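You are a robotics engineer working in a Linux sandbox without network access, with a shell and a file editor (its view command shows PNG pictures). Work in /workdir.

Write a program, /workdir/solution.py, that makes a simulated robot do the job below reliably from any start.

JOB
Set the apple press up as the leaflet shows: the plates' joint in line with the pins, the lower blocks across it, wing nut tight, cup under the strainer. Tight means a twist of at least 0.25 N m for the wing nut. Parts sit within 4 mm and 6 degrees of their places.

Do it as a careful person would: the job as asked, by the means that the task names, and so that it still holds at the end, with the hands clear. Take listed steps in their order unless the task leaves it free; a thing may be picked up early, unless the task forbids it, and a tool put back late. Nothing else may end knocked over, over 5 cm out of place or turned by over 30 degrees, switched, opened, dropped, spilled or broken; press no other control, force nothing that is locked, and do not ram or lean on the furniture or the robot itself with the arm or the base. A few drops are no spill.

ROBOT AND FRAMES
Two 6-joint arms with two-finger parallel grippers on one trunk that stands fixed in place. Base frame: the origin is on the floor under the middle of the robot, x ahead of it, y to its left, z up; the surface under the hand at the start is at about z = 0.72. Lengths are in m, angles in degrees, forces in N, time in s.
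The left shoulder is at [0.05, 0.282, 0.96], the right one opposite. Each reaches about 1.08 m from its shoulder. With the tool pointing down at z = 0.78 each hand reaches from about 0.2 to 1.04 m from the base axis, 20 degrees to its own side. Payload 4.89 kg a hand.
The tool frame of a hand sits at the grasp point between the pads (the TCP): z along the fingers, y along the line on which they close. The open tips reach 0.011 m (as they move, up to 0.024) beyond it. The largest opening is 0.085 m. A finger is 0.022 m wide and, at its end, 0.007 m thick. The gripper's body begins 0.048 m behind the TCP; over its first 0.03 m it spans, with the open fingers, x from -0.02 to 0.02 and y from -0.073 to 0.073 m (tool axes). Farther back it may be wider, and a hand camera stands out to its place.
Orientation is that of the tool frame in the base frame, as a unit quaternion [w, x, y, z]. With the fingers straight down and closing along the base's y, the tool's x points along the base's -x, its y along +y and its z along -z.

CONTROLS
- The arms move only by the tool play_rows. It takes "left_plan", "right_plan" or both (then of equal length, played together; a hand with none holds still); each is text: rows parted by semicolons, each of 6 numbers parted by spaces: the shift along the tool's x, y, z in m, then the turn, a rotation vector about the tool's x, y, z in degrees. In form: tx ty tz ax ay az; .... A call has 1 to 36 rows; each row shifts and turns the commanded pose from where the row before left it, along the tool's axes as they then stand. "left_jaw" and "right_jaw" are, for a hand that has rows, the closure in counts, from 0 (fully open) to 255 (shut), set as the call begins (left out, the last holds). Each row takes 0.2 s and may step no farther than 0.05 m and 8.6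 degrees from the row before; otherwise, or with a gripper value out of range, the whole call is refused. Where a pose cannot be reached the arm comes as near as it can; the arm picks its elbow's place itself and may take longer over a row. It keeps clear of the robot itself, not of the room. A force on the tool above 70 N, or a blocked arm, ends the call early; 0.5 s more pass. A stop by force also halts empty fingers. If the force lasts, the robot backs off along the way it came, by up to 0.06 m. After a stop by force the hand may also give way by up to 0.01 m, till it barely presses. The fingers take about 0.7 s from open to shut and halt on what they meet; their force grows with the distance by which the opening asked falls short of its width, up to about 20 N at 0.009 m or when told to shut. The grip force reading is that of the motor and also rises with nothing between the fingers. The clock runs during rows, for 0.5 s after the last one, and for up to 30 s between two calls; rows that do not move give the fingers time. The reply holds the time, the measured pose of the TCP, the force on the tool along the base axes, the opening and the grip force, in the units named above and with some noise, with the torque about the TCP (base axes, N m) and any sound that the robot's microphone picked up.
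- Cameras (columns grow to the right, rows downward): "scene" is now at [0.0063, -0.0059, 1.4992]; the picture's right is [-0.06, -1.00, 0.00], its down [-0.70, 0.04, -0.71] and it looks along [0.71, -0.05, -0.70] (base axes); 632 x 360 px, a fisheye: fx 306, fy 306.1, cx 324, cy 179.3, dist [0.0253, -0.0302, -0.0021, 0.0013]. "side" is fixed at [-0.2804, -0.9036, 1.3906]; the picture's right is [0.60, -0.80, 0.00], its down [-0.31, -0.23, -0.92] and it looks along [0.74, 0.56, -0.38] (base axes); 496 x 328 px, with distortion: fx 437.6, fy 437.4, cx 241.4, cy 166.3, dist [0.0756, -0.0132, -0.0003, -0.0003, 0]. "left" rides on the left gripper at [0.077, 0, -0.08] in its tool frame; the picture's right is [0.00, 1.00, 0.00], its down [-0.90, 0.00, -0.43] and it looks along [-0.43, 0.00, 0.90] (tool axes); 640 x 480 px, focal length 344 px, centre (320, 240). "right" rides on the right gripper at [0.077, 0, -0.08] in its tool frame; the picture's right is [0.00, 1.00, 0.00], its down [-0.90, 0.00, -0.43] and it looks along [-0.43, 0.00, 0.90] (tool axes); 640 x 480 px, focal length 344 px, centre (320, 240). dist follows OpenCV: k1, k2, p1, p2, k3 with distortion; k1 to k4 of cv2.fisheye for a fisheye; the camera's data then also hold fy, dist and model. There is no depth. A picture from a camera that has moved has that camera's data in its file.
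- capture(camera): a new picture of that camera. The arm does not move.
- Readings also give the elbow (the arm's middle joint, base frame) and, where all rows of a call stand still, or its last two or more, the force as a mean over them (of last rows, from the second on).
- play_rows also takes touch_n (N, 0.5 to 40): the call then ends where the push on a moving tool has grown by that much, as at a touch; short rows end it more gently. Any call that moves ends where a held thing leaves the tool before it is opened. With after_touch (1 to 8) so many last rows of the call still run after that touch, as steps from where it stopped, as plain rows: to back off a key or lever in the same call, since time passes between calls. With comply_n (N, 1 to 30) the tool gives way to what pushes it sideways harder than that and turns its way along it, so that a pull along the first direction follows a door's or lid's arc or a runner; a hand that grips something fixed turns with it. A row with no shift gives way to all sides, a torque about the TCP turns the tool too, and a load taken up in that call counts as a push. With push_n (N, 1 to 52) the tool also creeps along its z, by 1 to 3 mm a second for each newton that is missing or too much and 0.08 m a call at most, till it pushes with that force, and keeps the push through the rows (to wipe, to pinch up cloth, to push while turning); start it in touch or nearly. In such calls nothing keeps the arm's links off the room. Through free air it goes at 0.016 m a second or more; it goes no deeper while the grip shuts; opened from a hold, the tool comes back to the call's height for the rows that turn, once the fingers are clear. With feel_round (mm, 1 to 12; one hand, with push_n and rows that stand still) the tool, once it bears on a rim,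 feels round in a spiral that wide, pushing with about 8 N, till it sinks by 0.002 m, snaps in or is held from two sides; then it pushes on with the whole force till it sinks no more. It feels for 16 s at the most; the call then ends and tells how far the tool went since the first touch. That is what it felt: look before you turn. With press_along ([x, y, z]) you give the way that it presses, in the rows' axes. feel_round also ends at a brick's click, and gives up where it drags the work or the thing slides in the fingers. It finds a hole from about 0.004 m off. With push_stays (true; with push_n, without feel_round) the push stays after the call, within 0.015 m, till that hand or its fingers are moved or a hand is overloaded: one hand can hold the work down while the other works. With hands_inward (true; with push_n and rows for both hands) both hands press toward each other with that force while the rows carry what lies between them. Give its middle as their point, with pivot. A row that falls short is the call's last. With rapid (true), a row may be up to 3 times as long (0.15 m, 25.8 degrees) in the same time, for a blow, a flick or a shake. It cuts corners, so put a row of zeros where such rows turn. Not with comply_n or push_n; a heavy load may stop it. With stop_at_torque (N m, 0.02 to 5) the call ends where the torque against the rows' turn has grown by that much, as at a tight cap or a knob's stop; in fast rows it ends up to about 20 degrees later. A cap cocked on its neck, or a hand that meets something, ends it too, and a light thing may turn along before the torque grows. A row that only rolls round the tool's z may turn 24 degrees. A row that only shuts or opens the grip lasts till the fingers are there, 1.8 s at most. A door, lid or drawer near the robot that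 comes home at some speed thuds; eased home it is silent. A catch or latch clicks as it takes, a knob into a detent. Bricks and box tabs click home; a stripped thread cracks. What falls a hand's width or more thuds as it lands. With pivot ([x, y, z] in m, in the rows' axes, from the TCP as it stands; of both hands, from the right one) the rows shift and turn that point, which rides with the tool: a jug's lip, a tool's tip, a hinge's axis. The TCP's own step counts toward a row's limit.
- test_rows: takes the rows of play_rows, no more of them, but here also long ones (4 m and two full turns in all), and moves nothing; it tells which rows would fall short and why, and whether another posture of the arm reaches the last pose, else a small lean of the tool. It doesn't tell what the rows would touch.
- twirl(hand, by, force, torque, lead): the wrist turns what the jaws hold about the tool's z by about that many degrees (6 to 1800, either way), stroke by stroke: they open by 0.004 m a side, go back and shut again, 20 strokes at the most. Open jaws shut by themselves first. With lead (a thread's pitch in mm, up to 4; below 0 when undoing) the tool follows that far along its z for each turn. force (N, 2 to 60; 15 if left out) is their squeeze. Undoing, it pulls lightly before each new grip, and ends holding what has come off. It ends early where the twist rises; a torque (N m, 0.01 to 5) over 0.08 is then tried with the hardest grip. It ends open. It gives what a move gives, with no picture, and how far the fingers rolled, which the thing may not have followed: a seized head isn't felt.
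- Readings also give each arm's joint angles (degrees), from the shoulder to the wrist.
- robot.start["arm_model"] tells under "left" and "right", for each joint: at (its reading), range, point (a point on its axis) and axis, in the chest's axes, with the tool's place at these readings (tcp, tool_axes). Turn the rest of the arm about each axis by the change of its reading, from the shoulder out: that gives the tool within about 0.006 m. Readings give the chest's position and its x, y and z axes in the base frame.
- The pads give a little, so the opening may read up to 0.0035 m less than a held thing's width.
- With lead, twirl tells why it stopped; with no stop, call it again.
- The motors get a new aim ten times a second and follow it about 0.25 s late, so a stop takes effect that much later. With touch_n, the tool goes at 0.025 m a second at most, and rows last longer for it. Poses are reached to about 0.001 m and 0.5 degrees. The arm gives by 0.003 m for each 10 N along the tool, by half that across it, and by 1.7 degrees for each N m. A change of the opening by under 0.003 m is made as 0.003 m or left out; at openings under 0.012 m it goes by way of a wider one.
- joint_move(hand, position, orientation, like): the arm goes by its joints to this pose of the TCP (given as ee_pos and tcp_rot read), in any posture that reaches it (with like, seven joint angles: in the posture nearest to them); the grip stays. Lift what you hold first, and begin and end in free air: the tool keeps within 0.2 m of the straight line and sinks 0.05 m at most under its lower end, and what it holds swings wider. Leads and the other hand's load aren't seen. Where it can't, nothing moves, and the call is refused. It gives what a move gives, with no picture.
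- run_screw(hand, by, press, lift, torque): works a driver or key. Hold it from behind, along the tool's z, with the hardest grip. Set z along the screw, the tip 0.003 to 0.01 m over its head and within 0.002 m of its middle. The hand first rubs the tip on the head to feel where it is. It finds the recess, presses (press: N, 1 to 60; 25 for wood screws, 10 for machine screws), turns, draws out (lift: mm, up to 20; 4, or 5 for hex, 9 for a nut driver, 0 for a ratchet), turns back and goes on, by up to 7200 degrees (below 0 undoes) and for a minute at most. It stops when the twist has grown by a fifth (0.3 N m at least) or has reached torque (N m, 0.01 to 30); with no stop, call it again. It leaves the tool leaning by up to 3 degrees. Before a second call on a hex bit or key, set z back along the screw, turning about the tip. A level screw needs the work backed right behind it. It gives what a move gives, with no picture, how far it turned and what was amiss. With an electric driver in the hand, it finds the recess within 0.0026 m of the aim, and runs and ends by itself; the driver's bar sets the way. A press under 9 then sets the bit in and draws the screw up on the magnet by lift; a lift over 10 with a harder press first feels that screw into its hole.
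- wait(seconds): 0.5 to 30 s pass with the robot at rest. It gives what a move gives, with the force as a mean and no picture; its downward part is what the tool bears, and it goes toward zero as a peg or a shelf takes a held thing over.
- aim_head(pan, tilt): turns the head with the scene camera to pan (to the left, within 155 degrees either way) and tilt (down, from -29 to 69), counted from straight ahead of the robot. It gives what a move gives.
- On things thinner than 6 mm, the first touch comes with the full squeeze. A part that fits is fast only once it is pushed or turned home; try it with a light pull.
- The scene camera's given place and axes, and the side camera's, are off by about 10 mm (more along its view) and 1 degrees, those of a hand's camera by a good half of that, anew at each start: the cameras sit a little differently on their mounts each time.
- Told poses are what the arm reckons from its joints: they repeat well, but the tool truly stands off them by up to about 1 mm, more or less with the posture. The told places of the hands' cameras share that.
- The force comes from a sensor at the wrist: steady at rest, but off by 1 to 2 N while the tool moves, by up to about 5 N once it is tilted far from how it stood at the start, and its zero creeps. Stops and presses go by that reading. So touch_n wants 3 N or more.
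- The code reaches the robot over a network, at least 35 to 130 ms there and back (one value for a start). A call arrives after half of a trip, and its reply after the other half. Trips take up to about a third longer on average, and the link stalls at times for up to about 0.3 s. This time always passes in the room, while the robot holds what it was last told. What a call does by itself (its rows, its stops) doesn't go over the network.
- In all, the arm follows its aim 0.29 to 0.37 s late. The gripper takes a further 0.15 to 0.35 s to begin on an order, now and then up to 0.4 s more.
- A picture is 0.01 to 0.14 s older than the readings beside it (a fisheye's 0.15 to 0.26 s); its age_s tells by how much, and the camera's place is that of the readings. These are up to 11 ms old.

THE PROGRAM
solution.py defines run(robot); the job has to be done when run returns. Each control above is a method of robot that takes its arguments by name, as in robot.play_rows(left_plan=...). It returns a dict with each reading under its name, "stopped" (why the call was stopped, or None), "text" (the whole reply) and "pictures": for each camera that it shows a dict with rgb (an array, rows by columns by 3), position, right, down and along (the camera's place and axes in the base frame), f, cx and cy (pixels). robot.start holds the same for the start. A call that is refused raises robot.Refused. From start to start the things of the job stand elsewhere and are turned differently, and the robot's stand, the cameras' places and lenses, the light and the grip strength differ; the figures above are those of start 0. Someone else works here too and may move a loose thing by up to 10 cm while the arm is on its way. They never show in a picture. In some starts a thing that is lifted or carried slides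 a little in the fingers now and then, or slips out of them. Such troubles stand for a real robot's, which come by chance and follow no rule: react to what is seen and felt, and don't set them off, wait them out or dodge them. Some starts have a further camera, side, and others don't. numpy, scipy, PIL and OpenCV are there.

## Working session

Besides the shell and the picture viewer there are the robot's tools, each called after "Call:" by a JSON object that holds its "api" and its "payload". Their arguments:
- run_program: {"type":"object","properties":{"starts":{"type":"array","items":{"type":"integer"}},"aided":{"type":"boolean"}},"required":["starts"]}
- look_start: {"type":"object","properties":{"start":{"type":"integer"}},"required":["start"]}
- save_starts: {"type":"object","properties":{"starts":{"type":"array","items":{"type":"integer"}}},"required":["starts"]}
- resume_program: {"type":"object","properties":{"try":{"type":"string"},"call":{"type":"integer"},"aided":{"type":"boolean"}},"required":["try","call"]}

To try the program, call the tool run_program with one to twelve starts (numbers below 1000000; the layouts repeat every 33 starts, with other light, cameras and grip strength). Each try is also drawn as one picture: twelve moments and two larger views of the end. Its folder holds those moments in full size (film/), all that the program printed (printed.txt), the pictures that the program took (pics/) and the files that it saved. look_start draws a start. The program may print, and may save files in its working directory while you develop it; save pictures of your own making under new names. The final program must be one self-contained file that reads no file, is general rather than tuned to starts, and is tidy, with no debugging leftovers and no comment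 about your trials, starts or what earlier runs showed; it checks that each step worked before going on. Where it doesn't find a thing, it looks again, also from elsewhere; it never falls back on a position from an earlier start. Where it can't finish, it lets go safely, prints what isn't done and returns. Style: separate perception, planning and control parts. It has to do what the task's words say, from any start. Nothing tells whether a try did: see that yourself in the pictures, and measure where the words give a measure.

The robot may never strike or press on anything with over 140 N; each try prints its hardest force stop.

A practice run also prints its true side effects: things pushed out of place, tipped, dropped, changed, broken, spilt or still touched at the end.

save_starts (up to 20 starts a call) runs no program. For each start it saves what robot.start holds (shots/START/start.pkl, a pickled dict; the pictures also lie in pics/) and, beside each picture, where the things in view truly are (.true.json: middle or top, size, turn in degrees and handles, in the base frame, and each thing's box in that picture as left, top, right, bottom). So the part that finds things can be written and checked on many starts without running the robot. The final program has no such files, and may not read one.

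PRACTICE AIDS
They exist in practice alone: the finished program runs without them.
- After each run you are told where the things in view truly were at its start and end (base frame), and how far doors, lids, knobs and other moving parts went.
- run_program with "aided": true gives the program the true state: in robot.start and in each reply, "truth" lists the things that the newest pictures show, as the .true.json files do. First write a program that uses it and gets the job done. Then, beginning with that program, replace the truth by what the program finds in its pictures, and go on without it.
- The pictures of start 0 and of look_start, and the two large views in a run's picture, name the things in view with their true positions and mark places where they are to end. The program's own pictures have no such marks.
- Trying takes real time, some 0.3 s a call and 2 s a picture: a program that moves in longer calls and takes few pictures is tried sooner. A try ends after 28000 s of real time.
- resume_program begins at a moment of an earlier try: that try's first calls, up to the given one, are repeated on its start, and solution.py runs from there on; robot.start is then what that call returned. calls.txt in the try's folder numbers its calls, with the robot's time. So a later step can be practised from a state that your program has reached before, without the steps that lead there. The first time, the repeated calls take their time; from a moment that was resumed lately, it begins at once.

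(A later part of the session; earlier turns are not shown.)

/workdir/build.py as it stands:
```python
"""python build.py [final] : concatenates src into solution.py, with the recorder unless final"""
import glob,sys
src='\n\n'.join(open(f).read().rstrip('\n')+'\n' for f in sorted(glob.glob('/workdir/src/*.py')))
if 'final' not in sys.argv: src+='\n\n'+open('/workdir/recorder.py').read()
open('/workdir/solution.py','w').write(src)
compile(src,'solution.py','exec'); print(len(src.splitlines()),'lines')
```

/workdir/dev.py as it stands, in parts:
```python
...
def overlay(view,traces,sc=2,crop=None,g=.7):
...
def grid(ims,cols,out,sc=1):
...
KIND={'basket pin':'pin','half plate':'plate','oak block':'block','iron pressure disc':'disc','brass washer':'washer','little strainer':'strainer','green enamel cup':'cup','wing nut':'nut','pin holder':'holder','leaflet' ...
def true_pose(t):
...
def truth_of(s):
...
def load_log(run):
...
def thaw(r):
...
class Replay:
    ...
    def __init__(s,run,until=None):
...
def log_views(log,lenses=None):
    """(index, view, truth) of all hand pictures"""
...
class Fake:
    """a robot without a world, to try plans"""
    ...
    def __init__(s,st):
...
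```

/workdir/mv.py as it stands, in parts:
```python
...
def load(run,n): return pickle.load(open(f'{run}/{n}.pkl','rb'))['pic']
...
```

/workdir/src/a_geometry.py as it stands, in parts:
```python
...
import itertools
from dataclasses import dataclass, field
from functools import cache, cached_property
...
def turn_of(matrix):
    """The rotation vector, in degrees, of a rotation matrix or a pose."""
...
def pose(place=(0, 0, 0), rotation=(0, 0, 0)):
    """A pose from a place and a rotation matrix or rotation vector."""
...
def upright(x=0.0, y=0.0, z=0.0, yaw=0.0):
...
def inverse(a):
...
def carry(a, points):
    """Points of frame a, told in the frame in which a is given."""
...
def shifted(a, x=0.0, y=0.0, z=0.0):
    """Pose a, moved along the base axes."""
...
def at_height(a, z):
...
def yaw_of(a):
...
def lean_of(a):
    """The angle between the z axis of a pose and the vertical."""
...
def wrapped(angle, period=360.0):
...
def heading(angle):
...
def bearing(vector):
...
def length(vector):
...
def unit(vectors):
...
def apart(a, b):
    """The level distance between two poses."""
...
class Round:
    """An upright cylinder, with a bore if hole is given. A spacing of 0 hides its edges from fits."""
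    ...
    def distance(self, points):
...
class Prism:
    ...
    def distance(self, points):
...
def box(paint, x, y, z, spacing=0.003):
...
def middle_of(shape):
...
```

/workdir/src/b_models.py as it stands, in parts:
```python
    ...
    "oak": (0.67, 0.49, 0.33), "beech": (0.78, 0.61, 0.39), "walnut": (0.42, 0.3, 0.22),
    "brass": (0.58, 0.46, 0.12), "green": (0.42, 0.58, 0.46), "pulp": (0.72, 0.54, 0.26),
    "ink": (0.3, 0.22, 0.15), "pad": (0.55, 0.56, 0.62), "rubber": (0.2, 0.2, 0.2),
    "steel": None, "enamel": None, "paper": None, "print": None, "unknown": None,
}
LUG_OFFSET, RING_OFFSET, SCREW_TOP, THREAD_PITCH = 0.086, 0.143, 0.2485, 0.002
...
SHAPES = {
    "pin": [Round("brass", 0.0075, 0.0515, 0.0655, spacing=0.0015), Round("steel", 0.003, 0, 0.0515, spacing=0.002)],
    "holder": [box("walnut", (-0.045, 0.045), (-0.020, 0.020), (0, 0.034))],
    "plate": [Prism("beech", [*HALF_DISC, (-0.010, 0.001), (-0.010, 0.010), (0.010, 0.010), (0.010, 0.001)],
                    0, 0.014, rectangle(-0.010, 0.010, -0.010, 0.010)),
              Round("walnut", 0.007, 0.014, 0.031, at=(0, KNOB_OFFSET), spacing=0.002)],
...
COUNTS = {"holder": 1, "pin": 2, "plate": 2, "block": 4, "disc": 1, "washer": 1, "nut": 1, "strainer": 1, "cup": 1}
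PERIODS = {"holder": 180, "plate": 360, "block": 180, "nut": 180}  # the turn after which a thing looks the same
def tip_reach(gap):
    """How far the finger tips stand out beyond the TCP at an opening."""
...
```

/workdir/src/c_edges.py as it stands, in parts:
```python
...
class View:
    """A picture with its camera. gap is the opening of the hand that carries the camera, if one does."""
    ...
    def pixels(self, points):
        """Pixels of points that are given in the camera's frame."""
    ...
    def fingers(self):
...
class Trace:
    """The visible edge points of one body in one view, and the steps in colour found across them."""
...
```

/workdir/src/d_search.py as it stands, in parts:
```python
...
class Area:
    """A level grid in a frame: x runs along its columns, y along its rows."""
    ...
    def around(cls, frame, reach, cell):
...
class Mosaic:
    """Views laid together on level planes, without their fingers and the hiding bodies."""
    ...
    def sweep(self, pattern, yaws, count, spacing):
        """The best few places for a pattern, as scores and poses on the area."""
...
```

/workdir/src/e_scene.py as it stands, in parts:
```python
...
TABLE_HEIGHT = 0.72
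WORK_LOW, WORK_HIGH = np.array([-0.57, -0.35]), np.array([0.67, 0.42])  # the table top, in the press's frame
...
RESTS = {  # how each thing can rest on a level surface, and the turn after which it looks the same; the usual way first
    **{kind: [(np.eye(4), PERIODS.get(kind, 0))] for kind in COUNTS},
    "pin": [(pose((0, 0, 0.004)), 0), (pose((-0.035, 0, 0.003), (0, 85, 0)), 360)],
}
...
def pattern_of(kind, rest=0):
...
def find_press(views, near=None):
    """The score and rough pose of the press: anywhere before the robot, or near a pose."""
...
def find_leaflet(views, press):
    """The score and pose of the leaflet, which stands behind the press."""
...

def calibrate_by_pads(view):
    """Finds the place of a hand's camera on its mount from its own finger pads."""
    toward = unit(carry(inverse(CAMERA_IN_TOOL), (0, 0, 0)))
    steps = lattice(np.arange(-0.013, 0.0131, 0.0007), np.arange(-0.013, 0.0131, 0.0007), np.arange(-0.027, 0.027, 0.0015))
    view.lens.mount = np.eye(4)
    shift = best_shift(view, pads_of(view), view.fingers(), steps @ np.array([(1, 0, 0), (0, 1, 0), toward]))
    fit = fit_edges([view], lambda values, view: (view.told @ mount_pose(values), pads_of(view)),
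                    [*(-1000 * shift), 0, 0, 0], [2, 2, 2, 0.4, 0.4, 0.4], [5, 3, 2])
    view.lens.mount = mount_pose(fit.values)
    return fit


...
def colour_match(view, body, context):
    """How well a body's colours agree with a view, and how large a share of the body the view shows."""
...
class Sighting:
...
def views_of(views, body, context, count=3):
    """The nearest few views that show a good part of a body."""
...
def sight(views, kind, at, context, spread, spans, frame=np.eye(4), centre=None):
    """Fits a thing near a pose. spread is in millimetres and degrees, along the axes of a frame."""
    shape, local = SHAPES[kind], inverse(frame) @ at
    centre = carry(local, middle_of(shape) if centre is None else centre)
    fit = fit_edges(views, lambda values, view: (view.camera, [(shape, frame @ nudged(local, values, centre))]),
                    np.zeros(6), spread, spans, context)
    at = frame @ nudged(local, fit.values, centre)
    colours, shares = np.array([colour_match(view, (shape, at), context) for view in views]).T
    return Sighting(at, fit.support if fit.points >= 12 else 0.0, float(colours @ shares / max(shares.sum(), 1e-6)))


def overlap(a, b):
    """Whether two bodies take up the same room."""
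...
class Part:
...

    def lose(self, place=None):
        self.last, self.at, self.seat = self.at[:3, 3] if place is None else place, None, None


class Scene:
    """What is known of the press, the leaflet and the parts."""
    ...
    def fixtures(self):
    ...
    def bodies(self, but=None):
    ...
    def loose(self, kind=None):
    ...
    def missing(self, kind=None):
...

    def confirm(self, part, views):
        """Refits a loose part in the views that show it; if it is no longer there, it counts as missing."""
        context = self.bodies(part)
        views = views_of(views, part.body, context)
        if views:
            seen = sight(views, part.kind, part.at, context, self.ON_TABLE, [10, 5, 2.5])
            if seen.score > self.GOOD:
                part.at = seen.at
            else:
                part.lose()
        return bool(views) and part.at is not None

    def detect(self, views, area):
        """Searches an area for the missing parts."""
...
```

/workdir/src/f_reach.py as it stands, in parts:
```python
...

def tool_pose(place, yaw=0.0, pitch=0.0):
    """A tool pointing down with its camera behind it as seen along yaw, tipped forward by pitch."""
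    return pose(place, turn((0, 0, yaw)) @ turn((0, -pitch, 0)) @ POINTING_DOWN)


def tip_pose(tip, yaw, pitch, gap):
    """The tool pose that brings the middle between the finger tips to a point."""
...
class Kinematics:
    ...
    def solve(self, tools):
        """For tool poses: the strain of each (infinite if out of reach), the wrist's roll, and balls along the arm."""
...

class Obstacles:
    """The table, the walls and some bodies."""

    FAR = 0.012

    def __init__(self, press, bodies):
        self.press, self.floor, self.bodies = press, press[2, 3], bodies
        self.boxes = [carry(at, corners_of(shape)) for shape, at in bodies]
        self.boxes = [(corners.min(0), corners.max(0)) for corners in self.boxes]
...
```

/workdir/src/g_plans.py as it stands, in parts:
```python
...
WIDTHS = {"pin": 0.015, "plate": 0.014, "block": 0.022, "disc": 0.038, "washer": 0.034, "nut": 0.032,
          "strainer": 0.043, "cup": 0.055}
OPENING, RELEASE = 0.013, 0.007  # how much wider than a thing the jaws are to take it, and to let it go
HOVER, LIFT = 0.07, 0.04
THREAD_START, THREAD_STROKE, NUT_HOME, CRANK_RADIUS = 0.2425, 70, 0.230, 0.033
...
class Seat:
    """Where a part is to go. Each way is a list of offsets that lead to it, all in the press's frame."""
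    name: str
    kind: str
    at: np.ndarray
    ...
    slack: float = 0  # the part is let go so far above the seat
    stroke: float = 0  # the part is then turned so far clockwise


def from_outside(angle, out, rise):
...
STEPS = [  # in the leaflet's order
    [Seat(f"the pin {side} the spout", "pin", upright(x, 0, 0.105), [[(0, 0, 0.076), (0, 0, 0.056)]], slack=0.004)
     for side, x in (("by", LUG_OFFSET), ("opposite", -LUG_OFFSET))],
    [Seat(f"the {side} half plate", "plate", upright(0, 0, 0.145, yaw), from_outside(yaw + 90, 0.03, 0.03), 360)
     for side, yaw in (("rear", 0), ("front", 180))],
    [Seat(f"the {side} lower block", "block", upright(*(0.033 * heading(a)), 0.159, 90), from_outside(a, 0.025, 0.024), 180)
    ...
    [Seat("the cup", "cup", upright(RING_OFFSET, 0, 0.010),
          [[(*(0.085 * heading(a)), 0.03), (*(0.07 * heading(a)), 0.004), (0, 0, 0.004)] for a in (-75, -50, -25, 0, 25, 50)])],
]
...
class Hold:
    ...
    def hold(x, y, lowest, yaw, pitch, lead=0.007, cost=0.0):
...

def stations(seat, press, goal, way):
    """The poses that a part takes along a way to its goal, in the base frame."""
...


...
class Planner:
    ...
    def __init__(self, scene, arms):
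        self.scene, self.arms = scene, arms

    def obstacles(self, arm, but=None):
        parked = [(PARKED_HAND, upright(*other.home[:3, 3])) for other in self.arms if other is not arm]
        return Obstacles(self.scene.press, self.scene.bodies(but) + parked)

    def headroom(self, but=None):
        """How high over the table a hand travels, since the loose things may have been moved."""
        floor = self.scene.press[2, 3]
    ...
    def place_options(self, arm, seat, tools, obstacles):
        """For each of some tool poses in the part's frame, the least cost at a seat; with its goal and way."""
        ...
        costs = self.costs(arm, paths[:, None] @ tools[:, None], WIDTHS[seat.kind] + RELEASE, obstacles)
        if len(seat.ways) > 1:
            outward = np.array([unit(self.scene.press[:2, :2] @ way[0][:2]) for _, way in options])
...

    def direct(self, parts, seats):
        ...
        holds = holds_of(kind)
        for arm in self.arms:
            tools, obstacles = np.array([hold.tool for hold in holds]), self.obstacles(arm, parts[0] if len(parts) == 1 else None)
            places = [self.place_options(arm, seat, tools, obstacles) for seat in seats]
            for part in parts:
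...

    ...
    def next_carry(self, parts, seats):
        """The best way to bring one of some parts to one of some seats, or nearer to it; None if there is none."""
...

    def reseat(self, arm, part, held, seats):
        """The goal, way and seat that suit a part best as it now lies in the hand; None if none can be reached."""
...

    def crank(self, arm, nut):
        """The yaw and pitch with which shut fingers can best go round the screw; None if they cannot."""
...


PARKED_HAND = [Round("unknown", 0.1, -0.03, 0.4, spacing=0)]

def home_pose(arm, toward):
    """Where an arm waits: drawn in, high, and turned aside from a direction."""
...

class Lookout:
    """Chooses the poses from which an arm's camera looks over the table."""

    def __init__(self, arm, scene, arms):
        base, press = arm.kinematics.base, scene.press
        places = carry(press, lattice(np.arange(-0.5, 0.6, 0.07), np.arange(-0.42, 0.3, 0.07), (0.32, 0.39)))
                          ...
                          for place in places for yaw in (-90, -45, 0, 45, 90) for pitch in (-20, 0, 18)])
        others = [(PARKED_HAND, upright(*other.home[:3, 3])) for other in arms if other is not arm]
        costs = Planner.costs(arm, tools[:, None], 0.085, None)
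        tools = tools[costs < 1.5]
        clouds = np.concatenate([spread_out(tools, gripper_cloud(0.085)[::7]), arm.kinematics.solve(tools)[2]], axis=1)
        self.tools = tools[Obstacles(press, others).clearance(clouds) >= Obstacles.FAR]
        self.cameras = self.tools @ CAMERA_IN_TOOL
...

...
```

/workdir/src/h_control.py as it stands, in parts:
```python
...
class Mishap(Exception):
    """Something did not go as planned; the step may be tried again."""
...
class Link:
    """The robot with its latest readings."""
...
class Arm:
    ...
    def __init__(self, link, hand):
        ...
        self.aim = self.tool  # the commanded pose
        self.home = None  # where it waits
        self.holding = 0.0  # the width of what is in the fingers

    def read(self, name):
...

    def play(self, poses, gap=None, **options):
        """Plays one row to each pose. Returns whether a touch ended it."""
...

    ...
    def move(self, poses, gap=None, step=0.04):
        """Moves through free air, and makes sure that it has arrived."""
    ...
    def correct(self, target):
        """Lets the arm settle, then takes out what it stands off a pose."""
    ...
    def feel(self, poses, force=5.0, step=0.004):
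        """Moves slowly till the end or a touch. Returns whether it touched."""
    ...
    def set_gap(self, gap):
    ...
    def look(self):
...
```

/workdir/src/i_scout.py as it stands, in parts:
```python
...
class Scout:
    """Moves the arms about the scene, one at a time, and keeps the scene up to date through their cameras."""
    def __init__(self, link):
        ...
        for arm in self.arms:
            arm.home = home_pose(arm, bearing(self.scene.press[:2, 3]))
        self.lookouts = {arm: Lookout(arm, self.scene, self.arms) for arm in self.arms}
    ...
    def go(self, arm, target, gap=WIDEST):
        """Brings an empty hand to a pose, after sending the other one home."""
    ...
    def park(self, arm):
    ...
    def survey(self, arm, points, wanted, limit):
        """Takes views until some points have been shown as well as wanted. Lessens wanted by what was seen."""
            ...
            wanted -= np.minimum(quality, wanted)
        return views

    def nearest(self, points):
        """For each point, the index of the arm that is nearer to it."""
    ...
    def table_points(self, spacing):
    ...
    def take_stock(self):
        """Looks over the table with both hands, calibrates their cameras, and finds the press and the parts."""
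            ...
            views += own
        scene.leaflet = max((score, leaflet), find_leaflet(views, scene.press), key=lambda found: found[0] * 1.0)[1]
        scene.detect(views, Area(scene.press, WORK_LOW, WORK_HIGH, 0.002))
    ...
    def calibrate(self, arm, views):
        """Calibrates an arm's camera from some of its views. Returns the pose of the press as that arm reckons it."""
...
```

View /workdir/runs/019_start22/film.png

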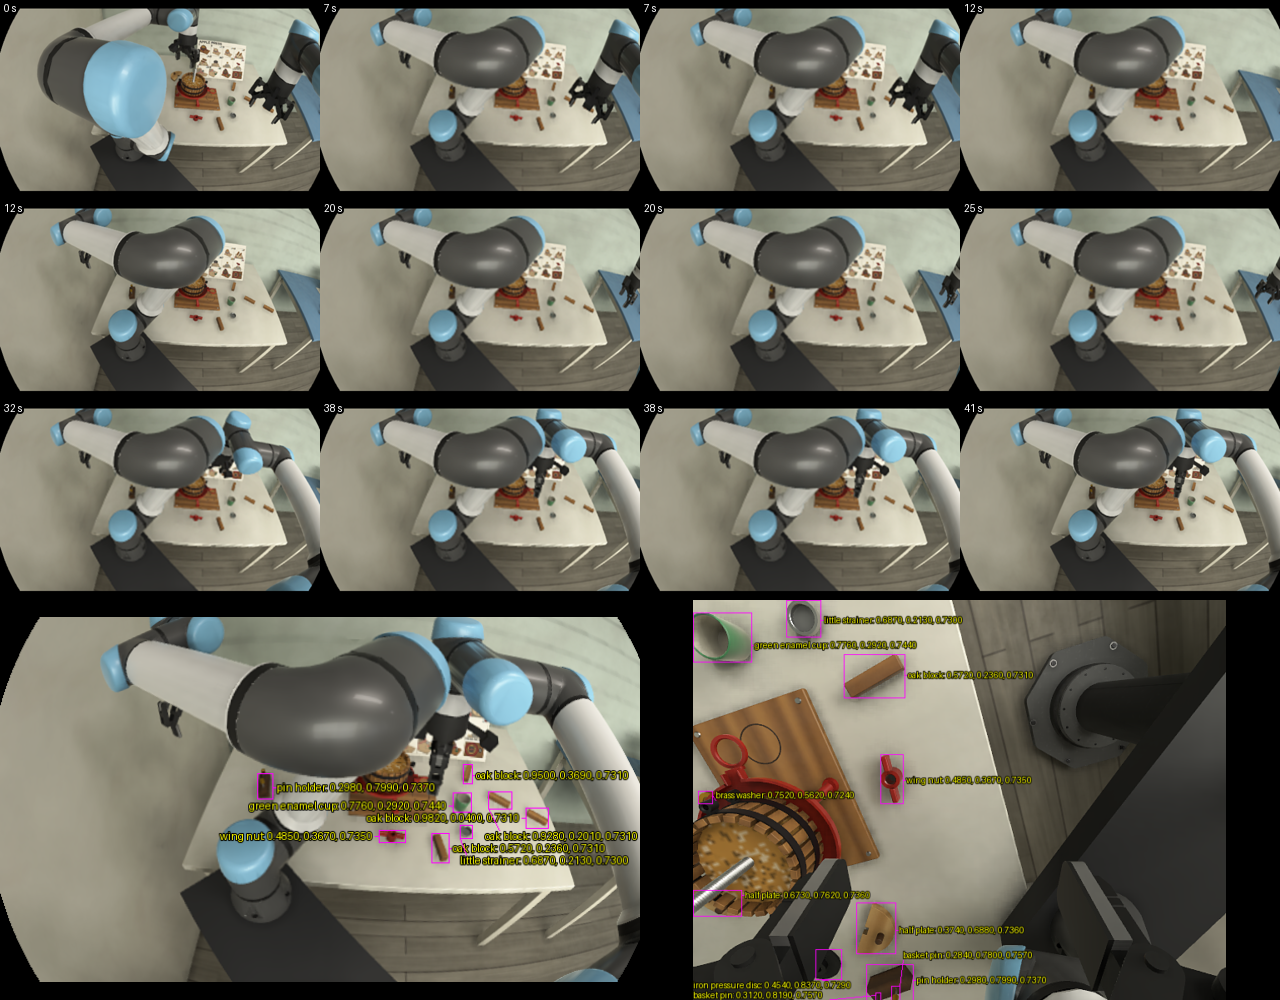

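```bash
cd /workdir && python - <<'E'
p='/workdir/src/g_plans.py'; s=open(p).read()
s=s.replace('''        self.scene, self.arms = scene, arms

    def obstacles(self, arm, but=None):
        parked = [(PARKED_HAND, upright(*other.home[:3, 3])) for other in self.arms if other is not arm]
        return Obstacles(self.scene.press, self.scene.bodies(but) + parked)
''','''        self.scene, self.arms = scene, arms
        self.homes = {arm: home_pose(arm.kinematics, bearing(scene.press[:2, 3])) for arm in arms}
        self.robot = {arm: [TRUNK, *(parked_body(other.kinematics, self.homes[other]) for other in arms if other is not arm)]
                      for arm in arms}

    def obstacles(self, arm, but=None):
        return Obstacles(self.scene.press, self.scene.bodies(but) + self.robot[arm])
''')
a=s.index('PARKED_HAND = ['); b=s.index('class Lookout')
s=s[:a]+s[b:]
s=s.replace('''    def __init__(self, arm, scene, arms):
        base, press = arm.kinematics.base, scene.press''','''    def __init__(self, arm, planner):
        base, press = arm.kinematics.base, planner.scene.press''')
s=s.replace('''        others = [(PARKED_HAND, upright(*other.home[:3, 3])) for other in arms if other is not arm]
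''','').replace('Obstacles(press, others).clearance','Obstacles(press, planner.robot[arm]).clearance')
open(p,'w').write(s)
p='/workdir/src/f_reach.py'; s=open(p).read()
s=s.replace('''class Obstacles:''','''def home_pose(kinematics, toward):
    """Where an arm waits: drawn in, high, and turned aside from a direction."""
    angle = toward - 40 * kinematics.sense
    return tool_pose((*(kinematics.base[:2] + 0.35 * heading(angle)), TABLE_HEIGHT + 0.39), angle - 22 * kinematics.sense)


def parked_body(kinematics, home):
    """The room that a waiting arm takes up."""
    balls = kinematics.solve(home[None])[2][0, :, :3]
    return [Round("unknown", 0.11, z - 0.11, z + 0.11, at=(x, y), spacing=0)
            for x, y, z in [*balls[:-3:3], *balls[-3:], home[:3, 3] + (0, 0, 0.08)]], np.eye(4)


class Obstacles:''')
s=s.replace('''

def tool_pose(''','''TRUNK = [box("unknown", (-0.15, 0.17), (-0.52, 0.52), (0, 0.99), 0)], np.eye(4)


def tool_pose(''',1)
open(p,'w').write(s)
p='/workdir/src/h_control.py'; s=open(p).read()
s=s.replace('''        self.home = None  # where it waits
''','')
open(p,'w').write(s)
p='/workdir/src/i_scout.py'; s=open(p).read()
s=s.replace('''        for arm in self.arms:
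            arm.home = home_pose(arm, bearing(self.scene.press[:2, 3]))
        self.lookouts = {arm: Lookout(arm, self.scene, self.arms) for arm in self.arms}''','''        self.lookouts = {arm: Lookout(arm, self.planner) for arm in self.arms}''').replace('arm.home','self.planner.homes[arm]')
open(p,'w').write(s)
E
sed -n 1,12p src/f_reach.py; python tmp/s1.py 0 22 26
cat >> dev.py <<'E'
def true_parts(views):
    """latest truth of each thing over views"""
    T={}
    for v in views:
        for t in v.truth or []:
            if t['name'] in KIND: T[(t['name'],tuple(np.round(t['centre'],3)))]=t
    return [true_pose(t) for t in T.values()]
def err_of(kind,at,truth):
    c=[T for k,T in truth if k==kind]
    if not c: return None
    T=min(c,key=lambda T:length(T[:3,3]-at[:3,3]))
    return np.r_[(at[:3,3]-T[:3,3])*1e3,wrapped(yaw_of(at)-yaw_of(T),PERIODS[kind]) if kind in PERIODS else 0]
def stock_offline(run,until=None):
    """redo take_stock's perception on the logged views"""
    L=load_log(run)[:until]; V,lenses=log_views(L); 
    _,press=find_press([View(thaw(L[0][2])['pictures']['scene'],lenses['scene'])]); sc=Scene(press)
    hands=list(dict.fromkeys(v.hand for v in V if v.hand!='scene')); views=[]
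    for i,h in enumerate(hands):
        own=[v for v in V if v.hand==h]
        class A: lens=lenses[h]; hand=h
        class S: scene=sc
        p=Scout.calibrate(S,A,own)
        if i: lenses[h].drift=sc.press@inverse(p); print('drift',((p[:3,3]-sc.press[:3,3])*1e3).round(2),round(yaw_of(lenses[h].drift),2))
        else: sc.press=p
        views+=own
    return sc,views,[v for v in V if v.hand=='scene'],true_parts(V)
E
cat > tmp/d1.py <<'E'
import sys; sys.path.insert(0,'/workdir')
from dev import *
import dev
for run in sys.argv[1:]:
    sc,views,ov,truth=stock_offline(run); print(run,sc.press[:3,3].round(4),round(yaw_of(sc.press),2))
    a=find_leaflet(ov,sc.press); b=find_leaflet(views,sc.press); sc.leaflet=max(a,b,key=lambda f:f[0])[1]
    print('leaflet',round(a[0],2),err_of('leaflet',a[1],truth),round(b[0],2),err_of('leaflet',b[1],truth))
    old=dev.sight; rec=[]
    def s2(views,kind,*a,**k):
        r=old(views,kind,*a,**k); rec.append((kind,r,len(views))); return r
    dev.sight=s2; t=time.time(); sc.detect(views,Area(sc.press,WORK_LOW,WORK_HIGH,.002)); dev.sight=old
    print('time',time.time()-t,'missing',[p.kind for p in sc.missing()])
    for k,r,n in rec:
        e=err_of(k,r.at,truth); ok=e is not None and length(e[:2])<6
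        if ok or r.score>.2: print(' ',k,'T' if ok else 'F',n,round(r.support,2),round(r.colour,2),round(r.score,2),e.round(1) if e is not None else None,'*' if any(p.at is r.at for p in sc.parts) else '')
E
python tmp/d1.py 019_start0 019_start26
```

```text
# =============================================================================
# Planning: reach and clearance
# =============================================================================

POINTING_DOWN = np.diag([-1.0, 1.0, -1.0])
ROOM_LOW, ROOM_HIGH = np.array([-0.76, -2.0]), np.array([2.0, 0.53])  # where the arms may be, in the press's frame
TRUNK = [box("unknown", (-0.15, 0.17), (-0.52, 0.52), (0, 0.99), 0)], np.eye(4)


def tool_pose(place, yaw=0.0, pitch=0.0):
    """A tool pointing down with its camera behind it as seen along yaw, tipped forward by pitch."""
    return pose(place, turn((0, 0, yaw)) @ turn((0, -pitch, 0)) @ POINTING_DOWN)
0 2098 5 unseen 0 246 3 3.0 | 2255 5 unseen 5 213 3 2.8 | 457 0.2 3.9
22 3313 6 unseen 7 446 3 3.0 | 755 2 unseen 0 23 3 1.9 | 466 0.2 3.7
26 1943 5 unseen 1 248 3 2.8 | 2135 6 unseen 2 204 3 2.6 | 467 0.2 4.0
right 8 6 0.607507484940039 [ 5.22  0.81 -1.37  0.31 -0.33  0.12  0.9  -1.77  0.85  0.03]
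left 7 5 0.7148985062385432 [-1.07  2.84 12.28 -0.04  0.07  0.05  0.85 -0.67 -2.23  0.05]
drift [ 0.85 -0.67 -2.23] -0.05
019_start0 [ 0.7869 -0.0038  0.7208] -89.97
leaflet 0.55 [17.02870725  8.42293421  0.84580865  0.        ] 0.62 [1.03340837 0.41353886 0.84580865 0.        ]
time 11.005978107452393 missing []
  holder T 3 0.79 0.65 0.64 [ 0.7  1.4  0.8 -0.3] *
  holder F 3 0.43 0.55 0.32 [18.2 -3.   0.7 -0.3] 
  holder F 3 0.37 0.53 0.27 [-15.3   5.6   0.7  -0.4] 
  pin T 3 0.57 0.72 0.49 [0.6 1.2 0.8 0. ] *
  pin T 3 0.64 0.7 0.54 [-0.1  1.4  0.8  0. ] *
  plate T 3 0.65 0.98 0.64 [-0.3  1.5  1.1  0.4] *
  plate T 3 0.75 0.95 0.73 [ 0.   2.1  0.7 -0.2] *
  plate F 3 0.31 0.83 0.28 [ 7.3  8.3  0.8 -4.3] 
  block T 3 0.81 0.9 0.76 [-0.4  1.1  0.8  0.4] *
  block T 3 0.67 0.92 0.65 [-0.3  0.7  0.6  0.4] *
  block T 3 0.83 0.85 0.77 [-0.6  1.   0.7 -0. ] *
  block T 3 0.77 0.76 0.67 [0.  0.7 0.7 0.1] *
  block F 3 0.5 0.73 0.42 [-13.3  -1.9   0.8   0.4] 
  disc T 3 0.86 0.95 0.84 [0.1 1.4 0.5 0. ] *
  disc F 3 0.32 0.88 0.3 [1.2 8.4 0.9 0. ] 
  washer T 3 0.77 0.52 0.56 [-0.9  0.5  0.4  0. ] *
  nut T 3 0.69 0.66 0.56 [-0.5  1.3  0.7 -0.2] *
  strainer T 3 0.55 0.96 0.54 [0.2 0.8 0.6 0. ] *
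  strainer F 3 0.27 0.88 0.26 [-274.2    9.1    0.9    0. ] 
  strainer F 3 0.3 0.61 0.23 [-317.6  -16.     0.8    0. ] 
  cup T 3 0.61 0.99 0.61 [0.4 1.7 0.5 0. ] *
left 8 6 0.6545081351023598 [ 2.03 -4.95  8.16 -0.27  0.3  -0.11  4.4  -4.07 -0.23  0.03]
right 8 6 0.6766583343969014 [-2.24 -8.66  5.21 -0.3  -0.13  0.15 -1.4   0.51  1.69 -0.03]
drift [-1.4   0.51  1.69] 0.03
019_start26 [ 0.8384 -0.0061  0.7198] -89.97
leaflet 0.48 [38.59438666 -7.89688479 -0.22971673  0.        ] 0.52 [ 6.59015103  0.08615359 -0.22971673  0.        ]
time 11.456256628036499 missing ['washer']
  holder T 3 0.86 0.74 0.74 [ 2.  -0.2 -0.6 -0.3] *
  holder F 3 0.56 0.63 0.45 [19.3  2.  -0.3 -0.1] 
  holder F 3 0.45 0.59 0.34 [-18.3  -3.1  -0.3  -0.3] 
  holder F 3 0.36 0.5 0.25 [35.7  4.3 -0.3 -0. ] 
  pin T 3 0.61 0.69 0.51 [ 1.6  0.5 -0.4  0. ] *
  pin T 3 0.62 0.65 0.5 [ 1.1 -0.  -0.5  0. ] *
  plate T 3 0.58 0.98 0.57 [ 2.1 -0.8 -0.4 -0. ] *
  plate T 3 0.45 0.98 0.44 [ 1.6  0.3 -0.3 -0.2] *
  plate F 3 0.42 0.87 0.4 [ 3.2  9.5 -0.3  0.2] 
  plate F 3 0.32 0.89 0.3 [ 5.3  6.  -0.5 -3.9] 
  block T 3 0.86 0.95 0.83 [ 1.1 -0.8 -0.9  0.4] *
  block T 3 0.7 0.88 0.66 [ 1.7 -1.8 -0.7  0.4] *
  block T 3 0.72 0.92 0.69 [ 1.3 -1.5 -0.3 -0.4] *
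  block T 3 0.8 0.94 0.77 [ 1.1 -1.  -0.3 -0.2] *
  block F 3 0.61 0.82 0.55 [-11.4  -7.5  -0.9   0.5] 
  block F 3 0.6 0.78 0.53 [14.   6.3 -0.7  0.4] 
  block F 3 0.36 0.79 0.32 [-4.6  4.4 -0.7  0.4] 
  disc T 3 0.79 0.5 0.56 [ 2.  -0.8 -0.8  0. ] *
  washer T 3 0.43 0.41 0.27 [ 1.8 -0.8 -0.4  0. ] 
  nut T 3 0.68 0.63 0.54 [ 0.9 -0.9 -0.8  0.1] *
  strainer T 3 0.75 0.9 0.71 [ 1.6 -1.  -0.5  0. ] *
  strainer F 3 0.25 0.87 0.23 [120.8 218.7  -0.3   0. ] 
  strainer F 3 0.26 0.89 0.24 [ 9.7 15.  -0.4  0. ] 
  cup T 3 0.64 1.0 0.64 [ 1.6 -0.7 -0.7  0. ] *
```

```bash
cd /workdir && cat >> dev.py <<'E'
def crop_at(view,point,traces=(),half=40,sc=4):
    p=view.pixels(carry(inverse(view.camera),point))
    return overlay(view,traces,sc,(2*half*sc,2*half*sc,int(p[0]),int(p[1])))
def show_fit(views,kind,at,context=(),half=40,sc=4):
    out=[]
    for v in views:
        b=(SHAPES[kind],at); t=Trace(v,v.image,v.camera,b,[b,*context,*v.fingers()],2.5)
        out.append(crop_at(v,carry(at,middle_of(SHAPES[kind])),[t],half,sc))
    return out
E
cat > tmp/d2.py <<'E'
import sys; sys.path.insert(0,'/workdir')
from dev import *
ims=[]
for run in sys.argv[2:]:
    sc,views,ov,truth=stock_offline(run); kind=sys.argv[1]
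    T=[T for k,T in truth if k==kind][0]; vs=views_of(views,(SHAPES[kind],T),sc.fixtures())
    s=sight(vs,kind,T,sc.fixtures(),Scene.ON_TABLE,[7,4,2.5]); print(s.support,s.colour)
    ims+=show_fit(vs,kind,s.at,sc.fixtures(),25,8)
grid(ims,3,'tmp/a.png')
E
python tmp/d2.py washer 019_start0 019_start26
```

```text
right 8 6 0.607507484940039 [ 5.22  0.81 -1.37  0.31 -0.33  0.12  0.9  -1.77  0.85  0.03]
left 7 5 0.7148985062385432 [-1.07  2.84 12.28 -0.04  0.07  0.05  0.85 -0.67 -2.23  0.05]
drift [ 0.85 -0.67 -2.23] -0.05
0.7775557201321631 0.5198235909144083
left 8 6 0.6545081351023598 [ 2.03 -4.95  8.16 -0.27  0.3  -0.11  4.4  -4.07 -0.23  0.03]
right 8 6 0.6766583343969014 [-2.24 -8.66  5.21 -0.3  -0.13  0.15 -1.4   0.51  1.69 -0.03]
drift [-1.4   0.51  1.69] 0.03
0.42864349219716524 0.39791502555211383
```

View /workdir/tmp/a.png

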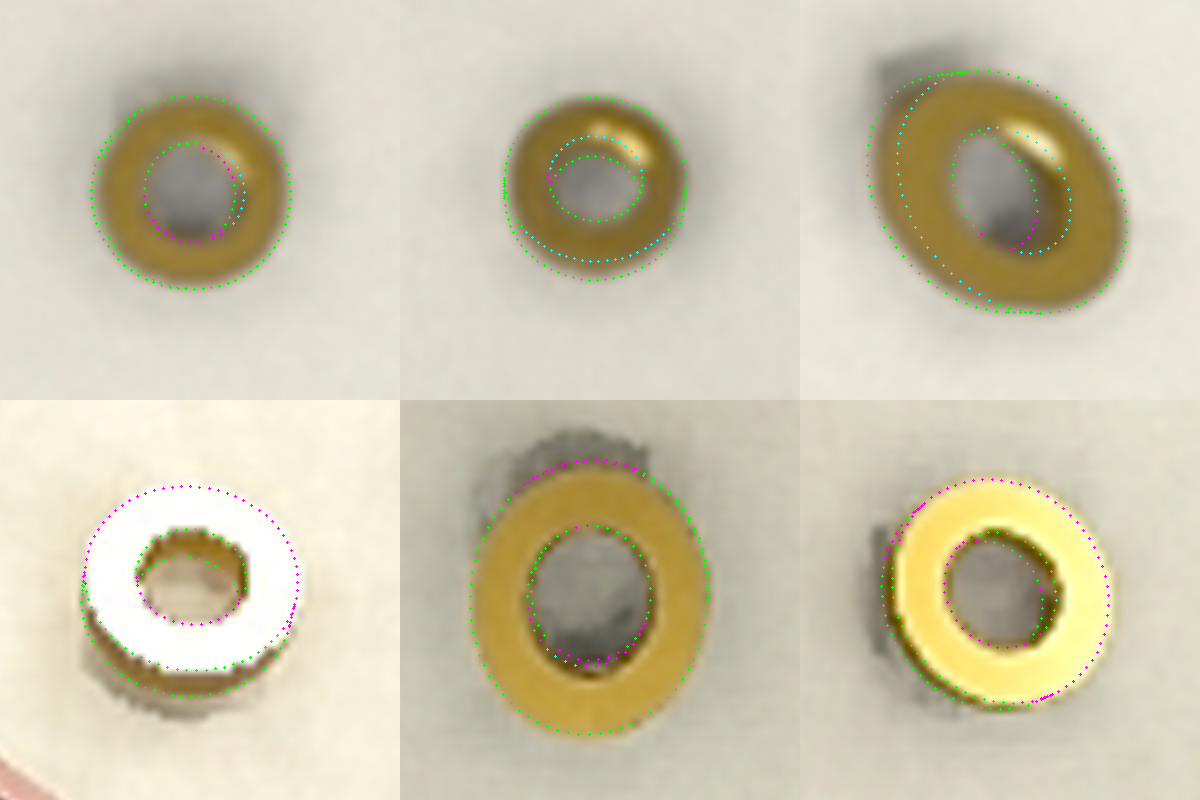

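```bash
cd /workdir && python - <<'E'
p='/workdir/src/b_models.py'; s=open(p).read()
s=s.replace('''    "brass": (0.58, 0.46, 0.12), "green"''','''    "green"''').replace('''    "steel": None,''','''    "brass": None, "steel": None,''')
open(p,'w').write(s)

p='/workdir/src/e_scene.py'; s=open(p).read()
s=s.replace('''    colours, shares = np.array([colour_match(view, (shape, at), context) for view in views]).T
    return Sighting(at, fit.support if fit.points >= 12 else 0.0, float(colours @ shares / max(shares.sum(), 1e-6)))
''','''    colour = max(colour_match(view, (shape, at), context)[0] for view in views)
    return Sighting(at, fit.support if fit.points >= 12 else 0.0, colour)


def sight_held(view, kind, held, contact, context):
    """Fits a part in the fingers, between which it may have slid or swung. Returns its pose in the tool's frame."""
    at = view.tool @ held
    across = view.tool[:3, 1]
    ahead = unit(np.cross(across, at[:3, 2]))
    frame = pose(rotation=np.c_[ahead, across, np.cross(ahead, across)])
    swivel = 3 if kind == "plate" else 0.4
    firm = sight([view], kind, at, context, (0.5, 0.25, 0.4, 0.3, 0.3, swivel), [4, 2.5], frame, contact)
    slid = sight([view], kind, at, context, (4, 0.3, 4, 0.5, 6, swivel), [16, 9, 5, 2.5], frame, contact)
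    best = slid if slid.support > firm.support + 0.08 else firm
    print("held", kind, [(round(s.support, 2), ((inverse(at) @ s.at)[:3, 3] * 1e3).round(1).tolist(), turn_of(inverse(at) @ s.at).round(1).tolist()) for s in (firm, slid)])
    return inverse(view.tool) @ best.at
''')
a=s.index('    def confirm(self')
s=s[:a]+'''    def in_view(self, views, point, reach):
        """The loose parts near a point that some views ought to show."""
        return [part for part in self.loose()
                if length(part.at[:2, 3] - point[:2]) < reach and views_of(views, part.body, self.bodies(part))]

    def detect(self, views, area, doubted=()):
        """Searches an area for the missing parts, and for some whose places are in doubt."""
        hints = [(part.kind, part.at) for part in doubted]
        for part in doubted:
            part.lose()
        mosaic = Mosaic(views, area, self.fixtures())
        for kind, rest in [(kind, rest) for rest in (0, 1) for kind in COUNTS if rest < len(RESTS[kind])]:
            if self.missing(kind):
                lying, period = RESTS[kind][rest]
                yaws = np.arange(0, max(period, 1), 12)
                seeds = mosaic.sweep(pattern_of(kind, rest), yaws, len(self.missing(kind)) + 3, 0.02)
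                self.adopt(kind, [at @ lying for score, at in seeds if score > 0.15], views, self.ON_TABLE,
                           [at for name, at in hints if name == kind and rest == 0])

    def adopt(self, kind, seeds, views, spread, hints=()):
        """Takes the seeds that fit best for the missing parts of a kind. Hints are earlier poses: glare cannot refute them."""
        def taken(at):
            return any(overlap((SHAPES[kind], at), part.body) for part in self.parts
                       if part.at is not None and {kind, part.kind} != {"pin", "holder"})

        context, sightings = self.bodies(), []
        for index, at in enumerate([*hints, *seeds]):
            showing = [] if taken(at) else views_of(views, (SHAPES[kind], at), context)
            if showing:
                seen = sight(showing, kind, at, context, spread, [9, 5, 2.5])
                if index < len(hints) and apart(seen.at, at) < 0.004:
                    seen.colour = max(seen.colour, 0.8)
                sightings.append(seen)
        for seen in sorted(sightings, key=lambda seen: -seen.score):
            if seen.score > self.GOOD and self.missing(kind) and not taken(seen.at):
                min(self.missing(kind), key=lambda part: part.distance(seen.at)).at = seen.at
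'''
s=s.replace('''    def lose(self, place=None):''','''    def distance(self, at):
        """How far a pose is from where the part was last known to be."""
        return 9.0 if self.last is None else length(self.last - at[:3, 3])

    def lose(self, place=None):''')
open(p,'w').write(s)

p='/workdir/src/g_plans.py'; s=open(p).read()
s=s.replace('''    stroke: float = 0  # the part is then turned so far clockwise
''','''    stroke: float = 0  # the part is then turned so far clockwise
    covered: bool = False  # the hand has to leave the way it came
''')
s=s.replace('''for a in (-75, -50, -25, 0, 25, 50)])],''','''for a in (-75, -50, -25, 0, 25, 50)],
          covered=True)],''').replace('if len(seat.ways) > 1:','if seat.covered:')
s=s.replace('''def stations(''','''def variant_like(at, other, period):
    """The variant of a pose that is most like another pose."""
    yaw = yaw_of(inverse(at) @ other)
    return at @ upright(yaw=yaw - wrapped(yaw, period) if period else yaw)


def stations(''')
a=s.index('    def reseat(self'); b=s.index('    def crank(self')
s=s[:a]+'''    def reseat(self, plan, held, seats):
        """A carry for a part as it now lies in the hand: the same one if it still works, else the best to some seats."""
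        same = replace(plan.seat, at=inverse(self.scene.press) @ plan.goal, ways=[plan.way], period=360)
        tool, obstacles = inverse(held)[None], self.obstacles(plan.arm)
        if plan.seat in seats and np.isfinite(self.place_options(plan.arm, same, tool, obstacles)[0][0]):
            return plan
        options = [(*self.place_options(plan.arm, seat, tool, obstacles)[0], seat) for seat in seats]
        cost, goal, way, seat = min(options, key=lambda option: option[0])
        return replace(plan, seat=seat, goal=goal, way=way) if np.isfinite(cost) else None

'''+s[b:]
open(p,'w').write(s)
p='/workdir/src/a_geometry.py'; s=open(p).read()
s=s.replace('import dataclass, field','import dataclass, field, replace')
open(p,'w').write(s)

p='/workdir/src/i_scout.py'; s=open(p).read()
s=s.replace('''        return views

    def calibrate''','''
    def calibrate''').replace('found[0] * 1.0','found[0]')
s+='''
    def recheck(self, arm, part):
        """Looks at a part and its neighbours from where the hand is. Returns whether all are where they were."""
        views, before = [arm.look()], {other: other.at for other in self.scene.loose()}
        doubted = self.scene.in_view(views, part.at[:3, 3], 0.14)
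        self.scene.detect(views, Area.around(at_height(upright(*part.at[:3, 3]), self.scene.press[2, 3]), 0.2, 0.002), doubted)
        for other in doubted:
            if other.at is not None:
                print("   moved", other.kind, ((other.at - before[other])[:3, 3] * 1e3).round(1)) if other is part or apart(other.at, before[other]) > 0.003 else None
        return all(other.at is not None and apart(other.at, before[other]) < 0.006 for other in doubted)

    def search(self, part):
        """Looks for a missing part: round where it was last, and then ever farther away."""
        for reach in (0.13, 0.3, 2.0):
            points = self.table_points(0.04)
            centre = self.scene.press[:3, 3] if part.last is None else part.last
            points = points[np.linalg.norm(points[:, :2] - centre[:2], axis=1) < reach + 0.08 * (part.last is None)]
            if part.at is not None:
                return
            wanted, views = np.full(len(points), 1.5), []
            for index in np.argsort([length(arm.kinematics.base - centre) for arm in self.arms]):
                views += self.survey(self.arms[index], points, wanted, 2 if reach < 0.2 else 5) if wanted.sum() > 0.3 * len(points) else []
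            if views:
                area = Area.around(upright(*centre[:2], self.scene.press[2, 3]), reach + 0.1, 0.002) if reach < 1 else Area(self.scene.press, WORK_LOW, WORK_HIGH, 0.002)
                self.scene.detect(views, area, self.scene.in_view(views, centre, min(reach, 0.2)))
'''
open(p,'w').write(s)
E
cat > src/j_job.py <<'E'
# =============================================================================
# The job
# =============================================================================

TIGHT = 0.45  # N m, well over what counts as tight


class Fitter:
    """Takes the parts to their seats."""

    def __init__(self, scout):
        self.scout, self.scene, self.planner = scout, scout.scene, scout.planner

    def open_seats(self, seats):
        return [seat for seat in seats if all(part.seat is not seat for part in self.scene.parts)]

    def fill(self, seats):
        """Does one step of the leaflet."""
        for _ in range(4 + 4 * len(seats)):
            if not self.open_seats(seats):
                return
            try:
                self.advance(self.open_seats(seats))
            except Mishap as mishap:
                print(f"Trying again: {mishap}.")
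        if self.open_seats(seats):
            raise Mishap(f"{self.open_seats(seats)[0].name} could not be put in place")

    def advance(self, seats):
        """Brings one part to one of some seats, or to a spot from which it can go there."""
        kind = seats[0].kind
        for part in self.scene.missing():
            self.scout.search(part)
        if not self.scene.loose(kind):
            raise Mishap(f"no {kind} was found")
        plan = self.planner.next_carry(self.scene.loose(kind), seats)
        if plan is None:
            raise Mishap(f"there is no way to take a {kind} to its place")
        print("plan", plan.arm.hand, plan.seat.name, round(plan.cost, 2), "lean", round(180 - lean_of(plan.hold.tool)))
        arm, part = plan.arm, plan.part
        held = self.take(plan)
        try:
            self.bring(plan, held, seats)
        finally:
            if part.at is None:
                part.lose(arm.tool[:3, 3])
            self.withdraw(arm)

    def withdraw(self, arm):
        if arm.holding:
            arm.set_gap(arm.gap + RELEASE)
        low = self.scene.press[2, 3] + 0.12 - arm.aim[2, 3]
        if low > 0:
            arm.feel([shifted(arm.aim, z=low)], 8, 0.01)

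    def take(self, plan):
        """Grips a part and lifts it. Returns its pose in the tool's frame."""
        arm, part, width = plan.arm, plan.part, WIDTHS[plan.part.kind]
        self.scout.go(arm, shifted(plan.source @ plan.hold.tool, z=HOVER), width + OPENING)
        if not self.scout.recheck(arm, part):
            raise Mishap(f"something near the {part.kind} has been moved")
        grasp = variant_like(part.at, plan.source, PERIODS.get(part.kind, 0)) @ plan.hold.tool
        arm.move([shifted(grasp, z=0.045)])
        arm.correct(shifted(grasp, z=0.04))
        arm.feel([grasp])
        off = (inverse(arm.tool) @ grasp)[:3, 3]
        if length(off) > 0.0025 or not arm.grip(width):
            print("off", off, arm.gap)
            arm.set_gap(width + OPENING)
            arm.move([shifted(arm.aim, z=HOVER)], step=0.02)
            part.lose()
            raise Mishap(f"the {part.kind} was not in the fingers")
        part.lose()
        return pose(off * (1, 0, 1)) @ inverse(plan.hold.tool)

    def travel(self, plan, held):
        """Takes a held part to the start of its way."""
        arm = plan.arm
        entry = stations(plan.seat, self.scene.press, plan.goal, plan.way)[0] @ inverse(held)
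        path = self.planner.travel(arm, arm.aim, entry, arm.gap, plan.part, held)
        if path is None:
            raise Mishap(f"there is no way on with the {plan.part.kind}")
        arm.move(path)

    def bring(self, plan, held, seats):
        arm, part = plan.arm, plan.part
        arm.move([shifted(arm.aim, z=LIFT)], step=0.015)
        self.travel(plan, held)
        for _ in range(4):
            held = sight_held(arm.look(), part.kind, held, plan.hold.contact, self.scene.bodies())
            revised = self.planner.reseat(plan, held, seats if plan.seat in seats else [plan.seat])
            if revised is None:
                break
            if revised is not plan:
                plan = revised
                self.travel(plan, held)
            elif self.lower(plan, held):
                return self.leave(plan, held, seats)
        raise Mishap(f"{plan.seat.name} does not go in")

    def lower(self, plan, held):
        """Feels a held part along its way onto its seat. Returns whether it got there; if not, it backs out."""
        arm = plan.arm
        *way, end = [at @ inverse(held) for at in stations(plan.seat, self.scene.press, plan.goal, plan.way)]
        arm.move(way[:1])
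        arm.correct(way[0])
        if not arm.feel(way[1:]):
            arm.correct(way[-1])
            touched = arm.feel([end if plan.seat.slack else shifted(end, z=-0.004)])
            print("   seat", touched, ((arm.tool - end)[:3, 3] * 1e3).round(1))
            if abs(arm.tool[2, 3] - end[2, 3]) < 0.0025 or not touched:
                return not plan.seat.stroke or self.engage(plan, held)
            way.append(end)
        arm.move(way[-2::-1], step=0.01)
        return False

    def engage(self, plan, held):
        """Starts the held nut on its thread. Returns whether it withstands a light pull."""
        arm = plan.arm
        start = shifted(plan.goal, z=arm.tool[2, 3] - (plan.goal @ inverse(held))[2, 3] - 0.001)
        arm.play([start @ upright(yaw=-angle) @ inverse(held) for angle in np.linspace(0, THREAD_STROKE, 11)])
        turned, height = arm.aim, arm.tool[2, 3]
        arm.play([shifted(turned, z=0.003)] * 4)
        rise = arm.tool[2, 3] - height
        print("   rise", round(rise * 1e3, 1))
        if rise < 0.0012:
            arm.play([shifted(turned, z=0.001)] * 2)
            return True
        arm.move([shifted(turned, z=0.02)], step=0.01)
        return False

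    def leave(self, plan, held, seats):
        """Lets go of a part, draws back, and looks whether it sits as it should."""
        arm, part, seat = plan.arm, plan.part, plan.seat
        expected = plan.goal @ upright(yaw=-seat.stroke)
        arm.set_gap(arm.gap + RELEASE)
        back = stations(seat, self.scene.press, plan.goal, plan.way)[-2::-1] if seat.covered else [shifted(expected, z=0.055)]
        arm.move([at @ inverse(held) for at in back], step=0.015)
        context = self.scene.bodies()
        seen = sight([arm.look()], part.kind, expected, context, (3, 3, 0.5, 0.3, 0.3, 4), [8, 4, 2.5])
        off = inverse(expected) @ seen.at
        print("   sits", round(seen.support, 2), round(seen.colour, 2), (off[:3, 3] * 1e3).round(1), turn_of(off).round(1))
        part.at, part.seat = expected, seat if seat in seats else None

    def tighten(self):
        """Cranks the nut down by its wings with shut fingers, until it is tight."""
        nut, = (part for part in self.scene.parts if part.kind == "nut")
        arms = sorted(self.scout.arms, key=lambda arm: apart(arm.aim, nut.at))
        arm, grip = next(((arm, grip) for arm in arms if (grip := self.planner.crank(arm, nut)) is not None), (None, None))
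        if arm is None:
            raise Mishap("no arm can go round the nut")
        centre, floor = self.scene.press[:2, 3], self.scene.press[2, 3]
        first = grip[0] + 180 + wrapped(yaw_of(nut.at) + 90 - grip[0], 180)

        def finger(turned, rise=0.0):
            foot = max(nut.at[2, 3] - 0.001 - turned / 360 * THREAD_PITCH, floor + NUT_HOME)
            return tip_pose((*(centre + CRANK_RADIUS * heading(first - turned)), foot + 0.020 + rise), *grip, 0)

        self.scout.go(arm, finger(0, 0.045), 0.0)
        arm.set_gap(0.0)
        if arm.feel([finger(0)]):
            raise Mishap("the fingers met the nut from above")
        turned = 0
        while not arm.play([finger(turned + angle) for angle in range(20, 361, 20)], touch_n=7):
            turned += 360
            if turned > 8 * 360:
                raise Mishap("the nut turns without end")
        turned += (first - bearing(carry(arm.tool, (0, 0, tip_reach(0)))[:2] - centre)) % 360
        arm.play([finger(turned - 10)] * 5)
        slack, twist = arm.twist(centre), 0.0
        for _ in range(30):
            turned += 5
            arm.play([finger(turned)] * 4)
            twist = arm.twist(centre) - slack
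            if twist > TIGHT:
                break
        print("twist", round(twist, 2), "turned", round(turned))
        arm.move([finger(turned - 25)], step=0.005)
        arm.move([finger(turned - 25, 0.06)], step=0.015)


def run(robot):
    scout = Scout(Link(robot))
    scout.take_stock()
    fitter = Fitter(scout)
    for seats in STEPS:
        fitter.fill(seats)
        if seats[0].stroke:
            fitter.tighten()
    for arm in scout.arms:
        scout.park(arm)
E
python - <<'E'
p='/workdir/src/h_control.py'; s=open(p).read()
s=s.replace('''    def play(self, poses''','''    def twist(self, centre):
        """The moment on the resting tool about an upright axis."""
        lever, force = self.tool[:2, 3] - centre, self.read("mean force")
        return float(lever[0] * force[1] - lever[1] * force[0] + self.read("wrist_torque")[2])

    def play(self, poses''')
open(p,'w').write(s)
E
cat > tmp/s2.py <<'E'
"""plans of a whole job on true layouts"""
import sys; sys.path.insert(0,'/workdir')
from dev import *
R=pickle.load(open('/workdir/tmp/rough.pkl','rb'))
def world(st):
    rob=Fake(st); link=Link(rob); Scout.spot_press=lambda self:R[st][0]
    sc=Scout(link); S=sc.scene; S.leaflet=R[st][1] if st not in(13,20) else None
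    for k,T in truth_of(st):
        if k!='leaflet' and S.missing(k): S.missing(k)[0].at=T
    pins=S.loose('pin')
    if len(pins)==2 and S.missing('holder'): S.missing('holder')[0].at=upright(*(pins[0].at+pins[1].at)[:2,3]/2,.72,bearing((pins[0].at-pins[1].at)[:2,3]))
    for a in sc.arms: sc.park(a)
    return sc
if __name__=='__main__':
  for st in map(int,sys.argv[1:]):
    sc=world(st); S=sc.scene; f=Fitter(sc); out=[]; t=time.time()
    for seats in STEPS:
        for _ in range(5):
            op=f.open_seats(seats); k=seats[0].kind
            if not op: break
            if not S.loose(k): out.append(k+':none'); break
            p=sc.planner.next_carry(S.loose(k),op)
            if p is None: out.append(k.upper()+':NOWAY'); S.loose(k)[0].at,S.loose(k)[0].seat=S.press@op[0].at,op[0]; continue
            for a in sc.arms: a.aim=sc.planner.homes[a]
            p.arm.aim=shifted(p.goal@p.hold.tool,z=.055) if not p.seat.covered else stations(p.seat,S.press,p.goal,p.way)[0]@p.hold.tool
            p.part.at=p.goal; p.part.seat=p.seat if p.seat in seats else None
            out.append(f"{k[:3]}{'' if p.seat in seats else '>>'}{p.arm.hand[0].upper()}{180-lean_of(p.hold.tool):.0f}:{p.cost:.1f}")
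        if seats[0].stroke: out.append('crank'+str([None if (c:=sc.planner.crank(a,[q for q in S.parts if q.kind=='nut'][0])) is None else int(c[1]) for a in sc.arms]))
    print(st,f'{time.time()-t:.0f}s',*out,flush=True)
E
python tmp/s2.py 1 0
```

```text
1 25s pinL12:1.3 pinL10:1.5 plaL10:0.4 plaL0:0.7 bloR20:1.8 bloR20:1.9 bloR0:1.3 bloR0:1.3 disR0:0.2 wasR10:1.3 nutR0:0.4 crank[0, 0] strR0:1.3 cupR30:1.8
0 20s pinL10:1.4 pinL10:2.0 plaL10:0.3 plaL40:2.8 bloR20:1.8 bloR20:1.7 bloR10:1.1 bloR20:1.6 disL10:0.5 wasR10:1.2 nutR10:1.2 crank[10, 10] strR10:1.9 cupR30:1.4
```

```bash
cd /workdir && python build.py && (OMP_NUM_THREADS=1 nohup python tmp/s2.py $(seq 2 32) > tmp/s2.log 2>&1 &)
```

```text
1936 lines
```

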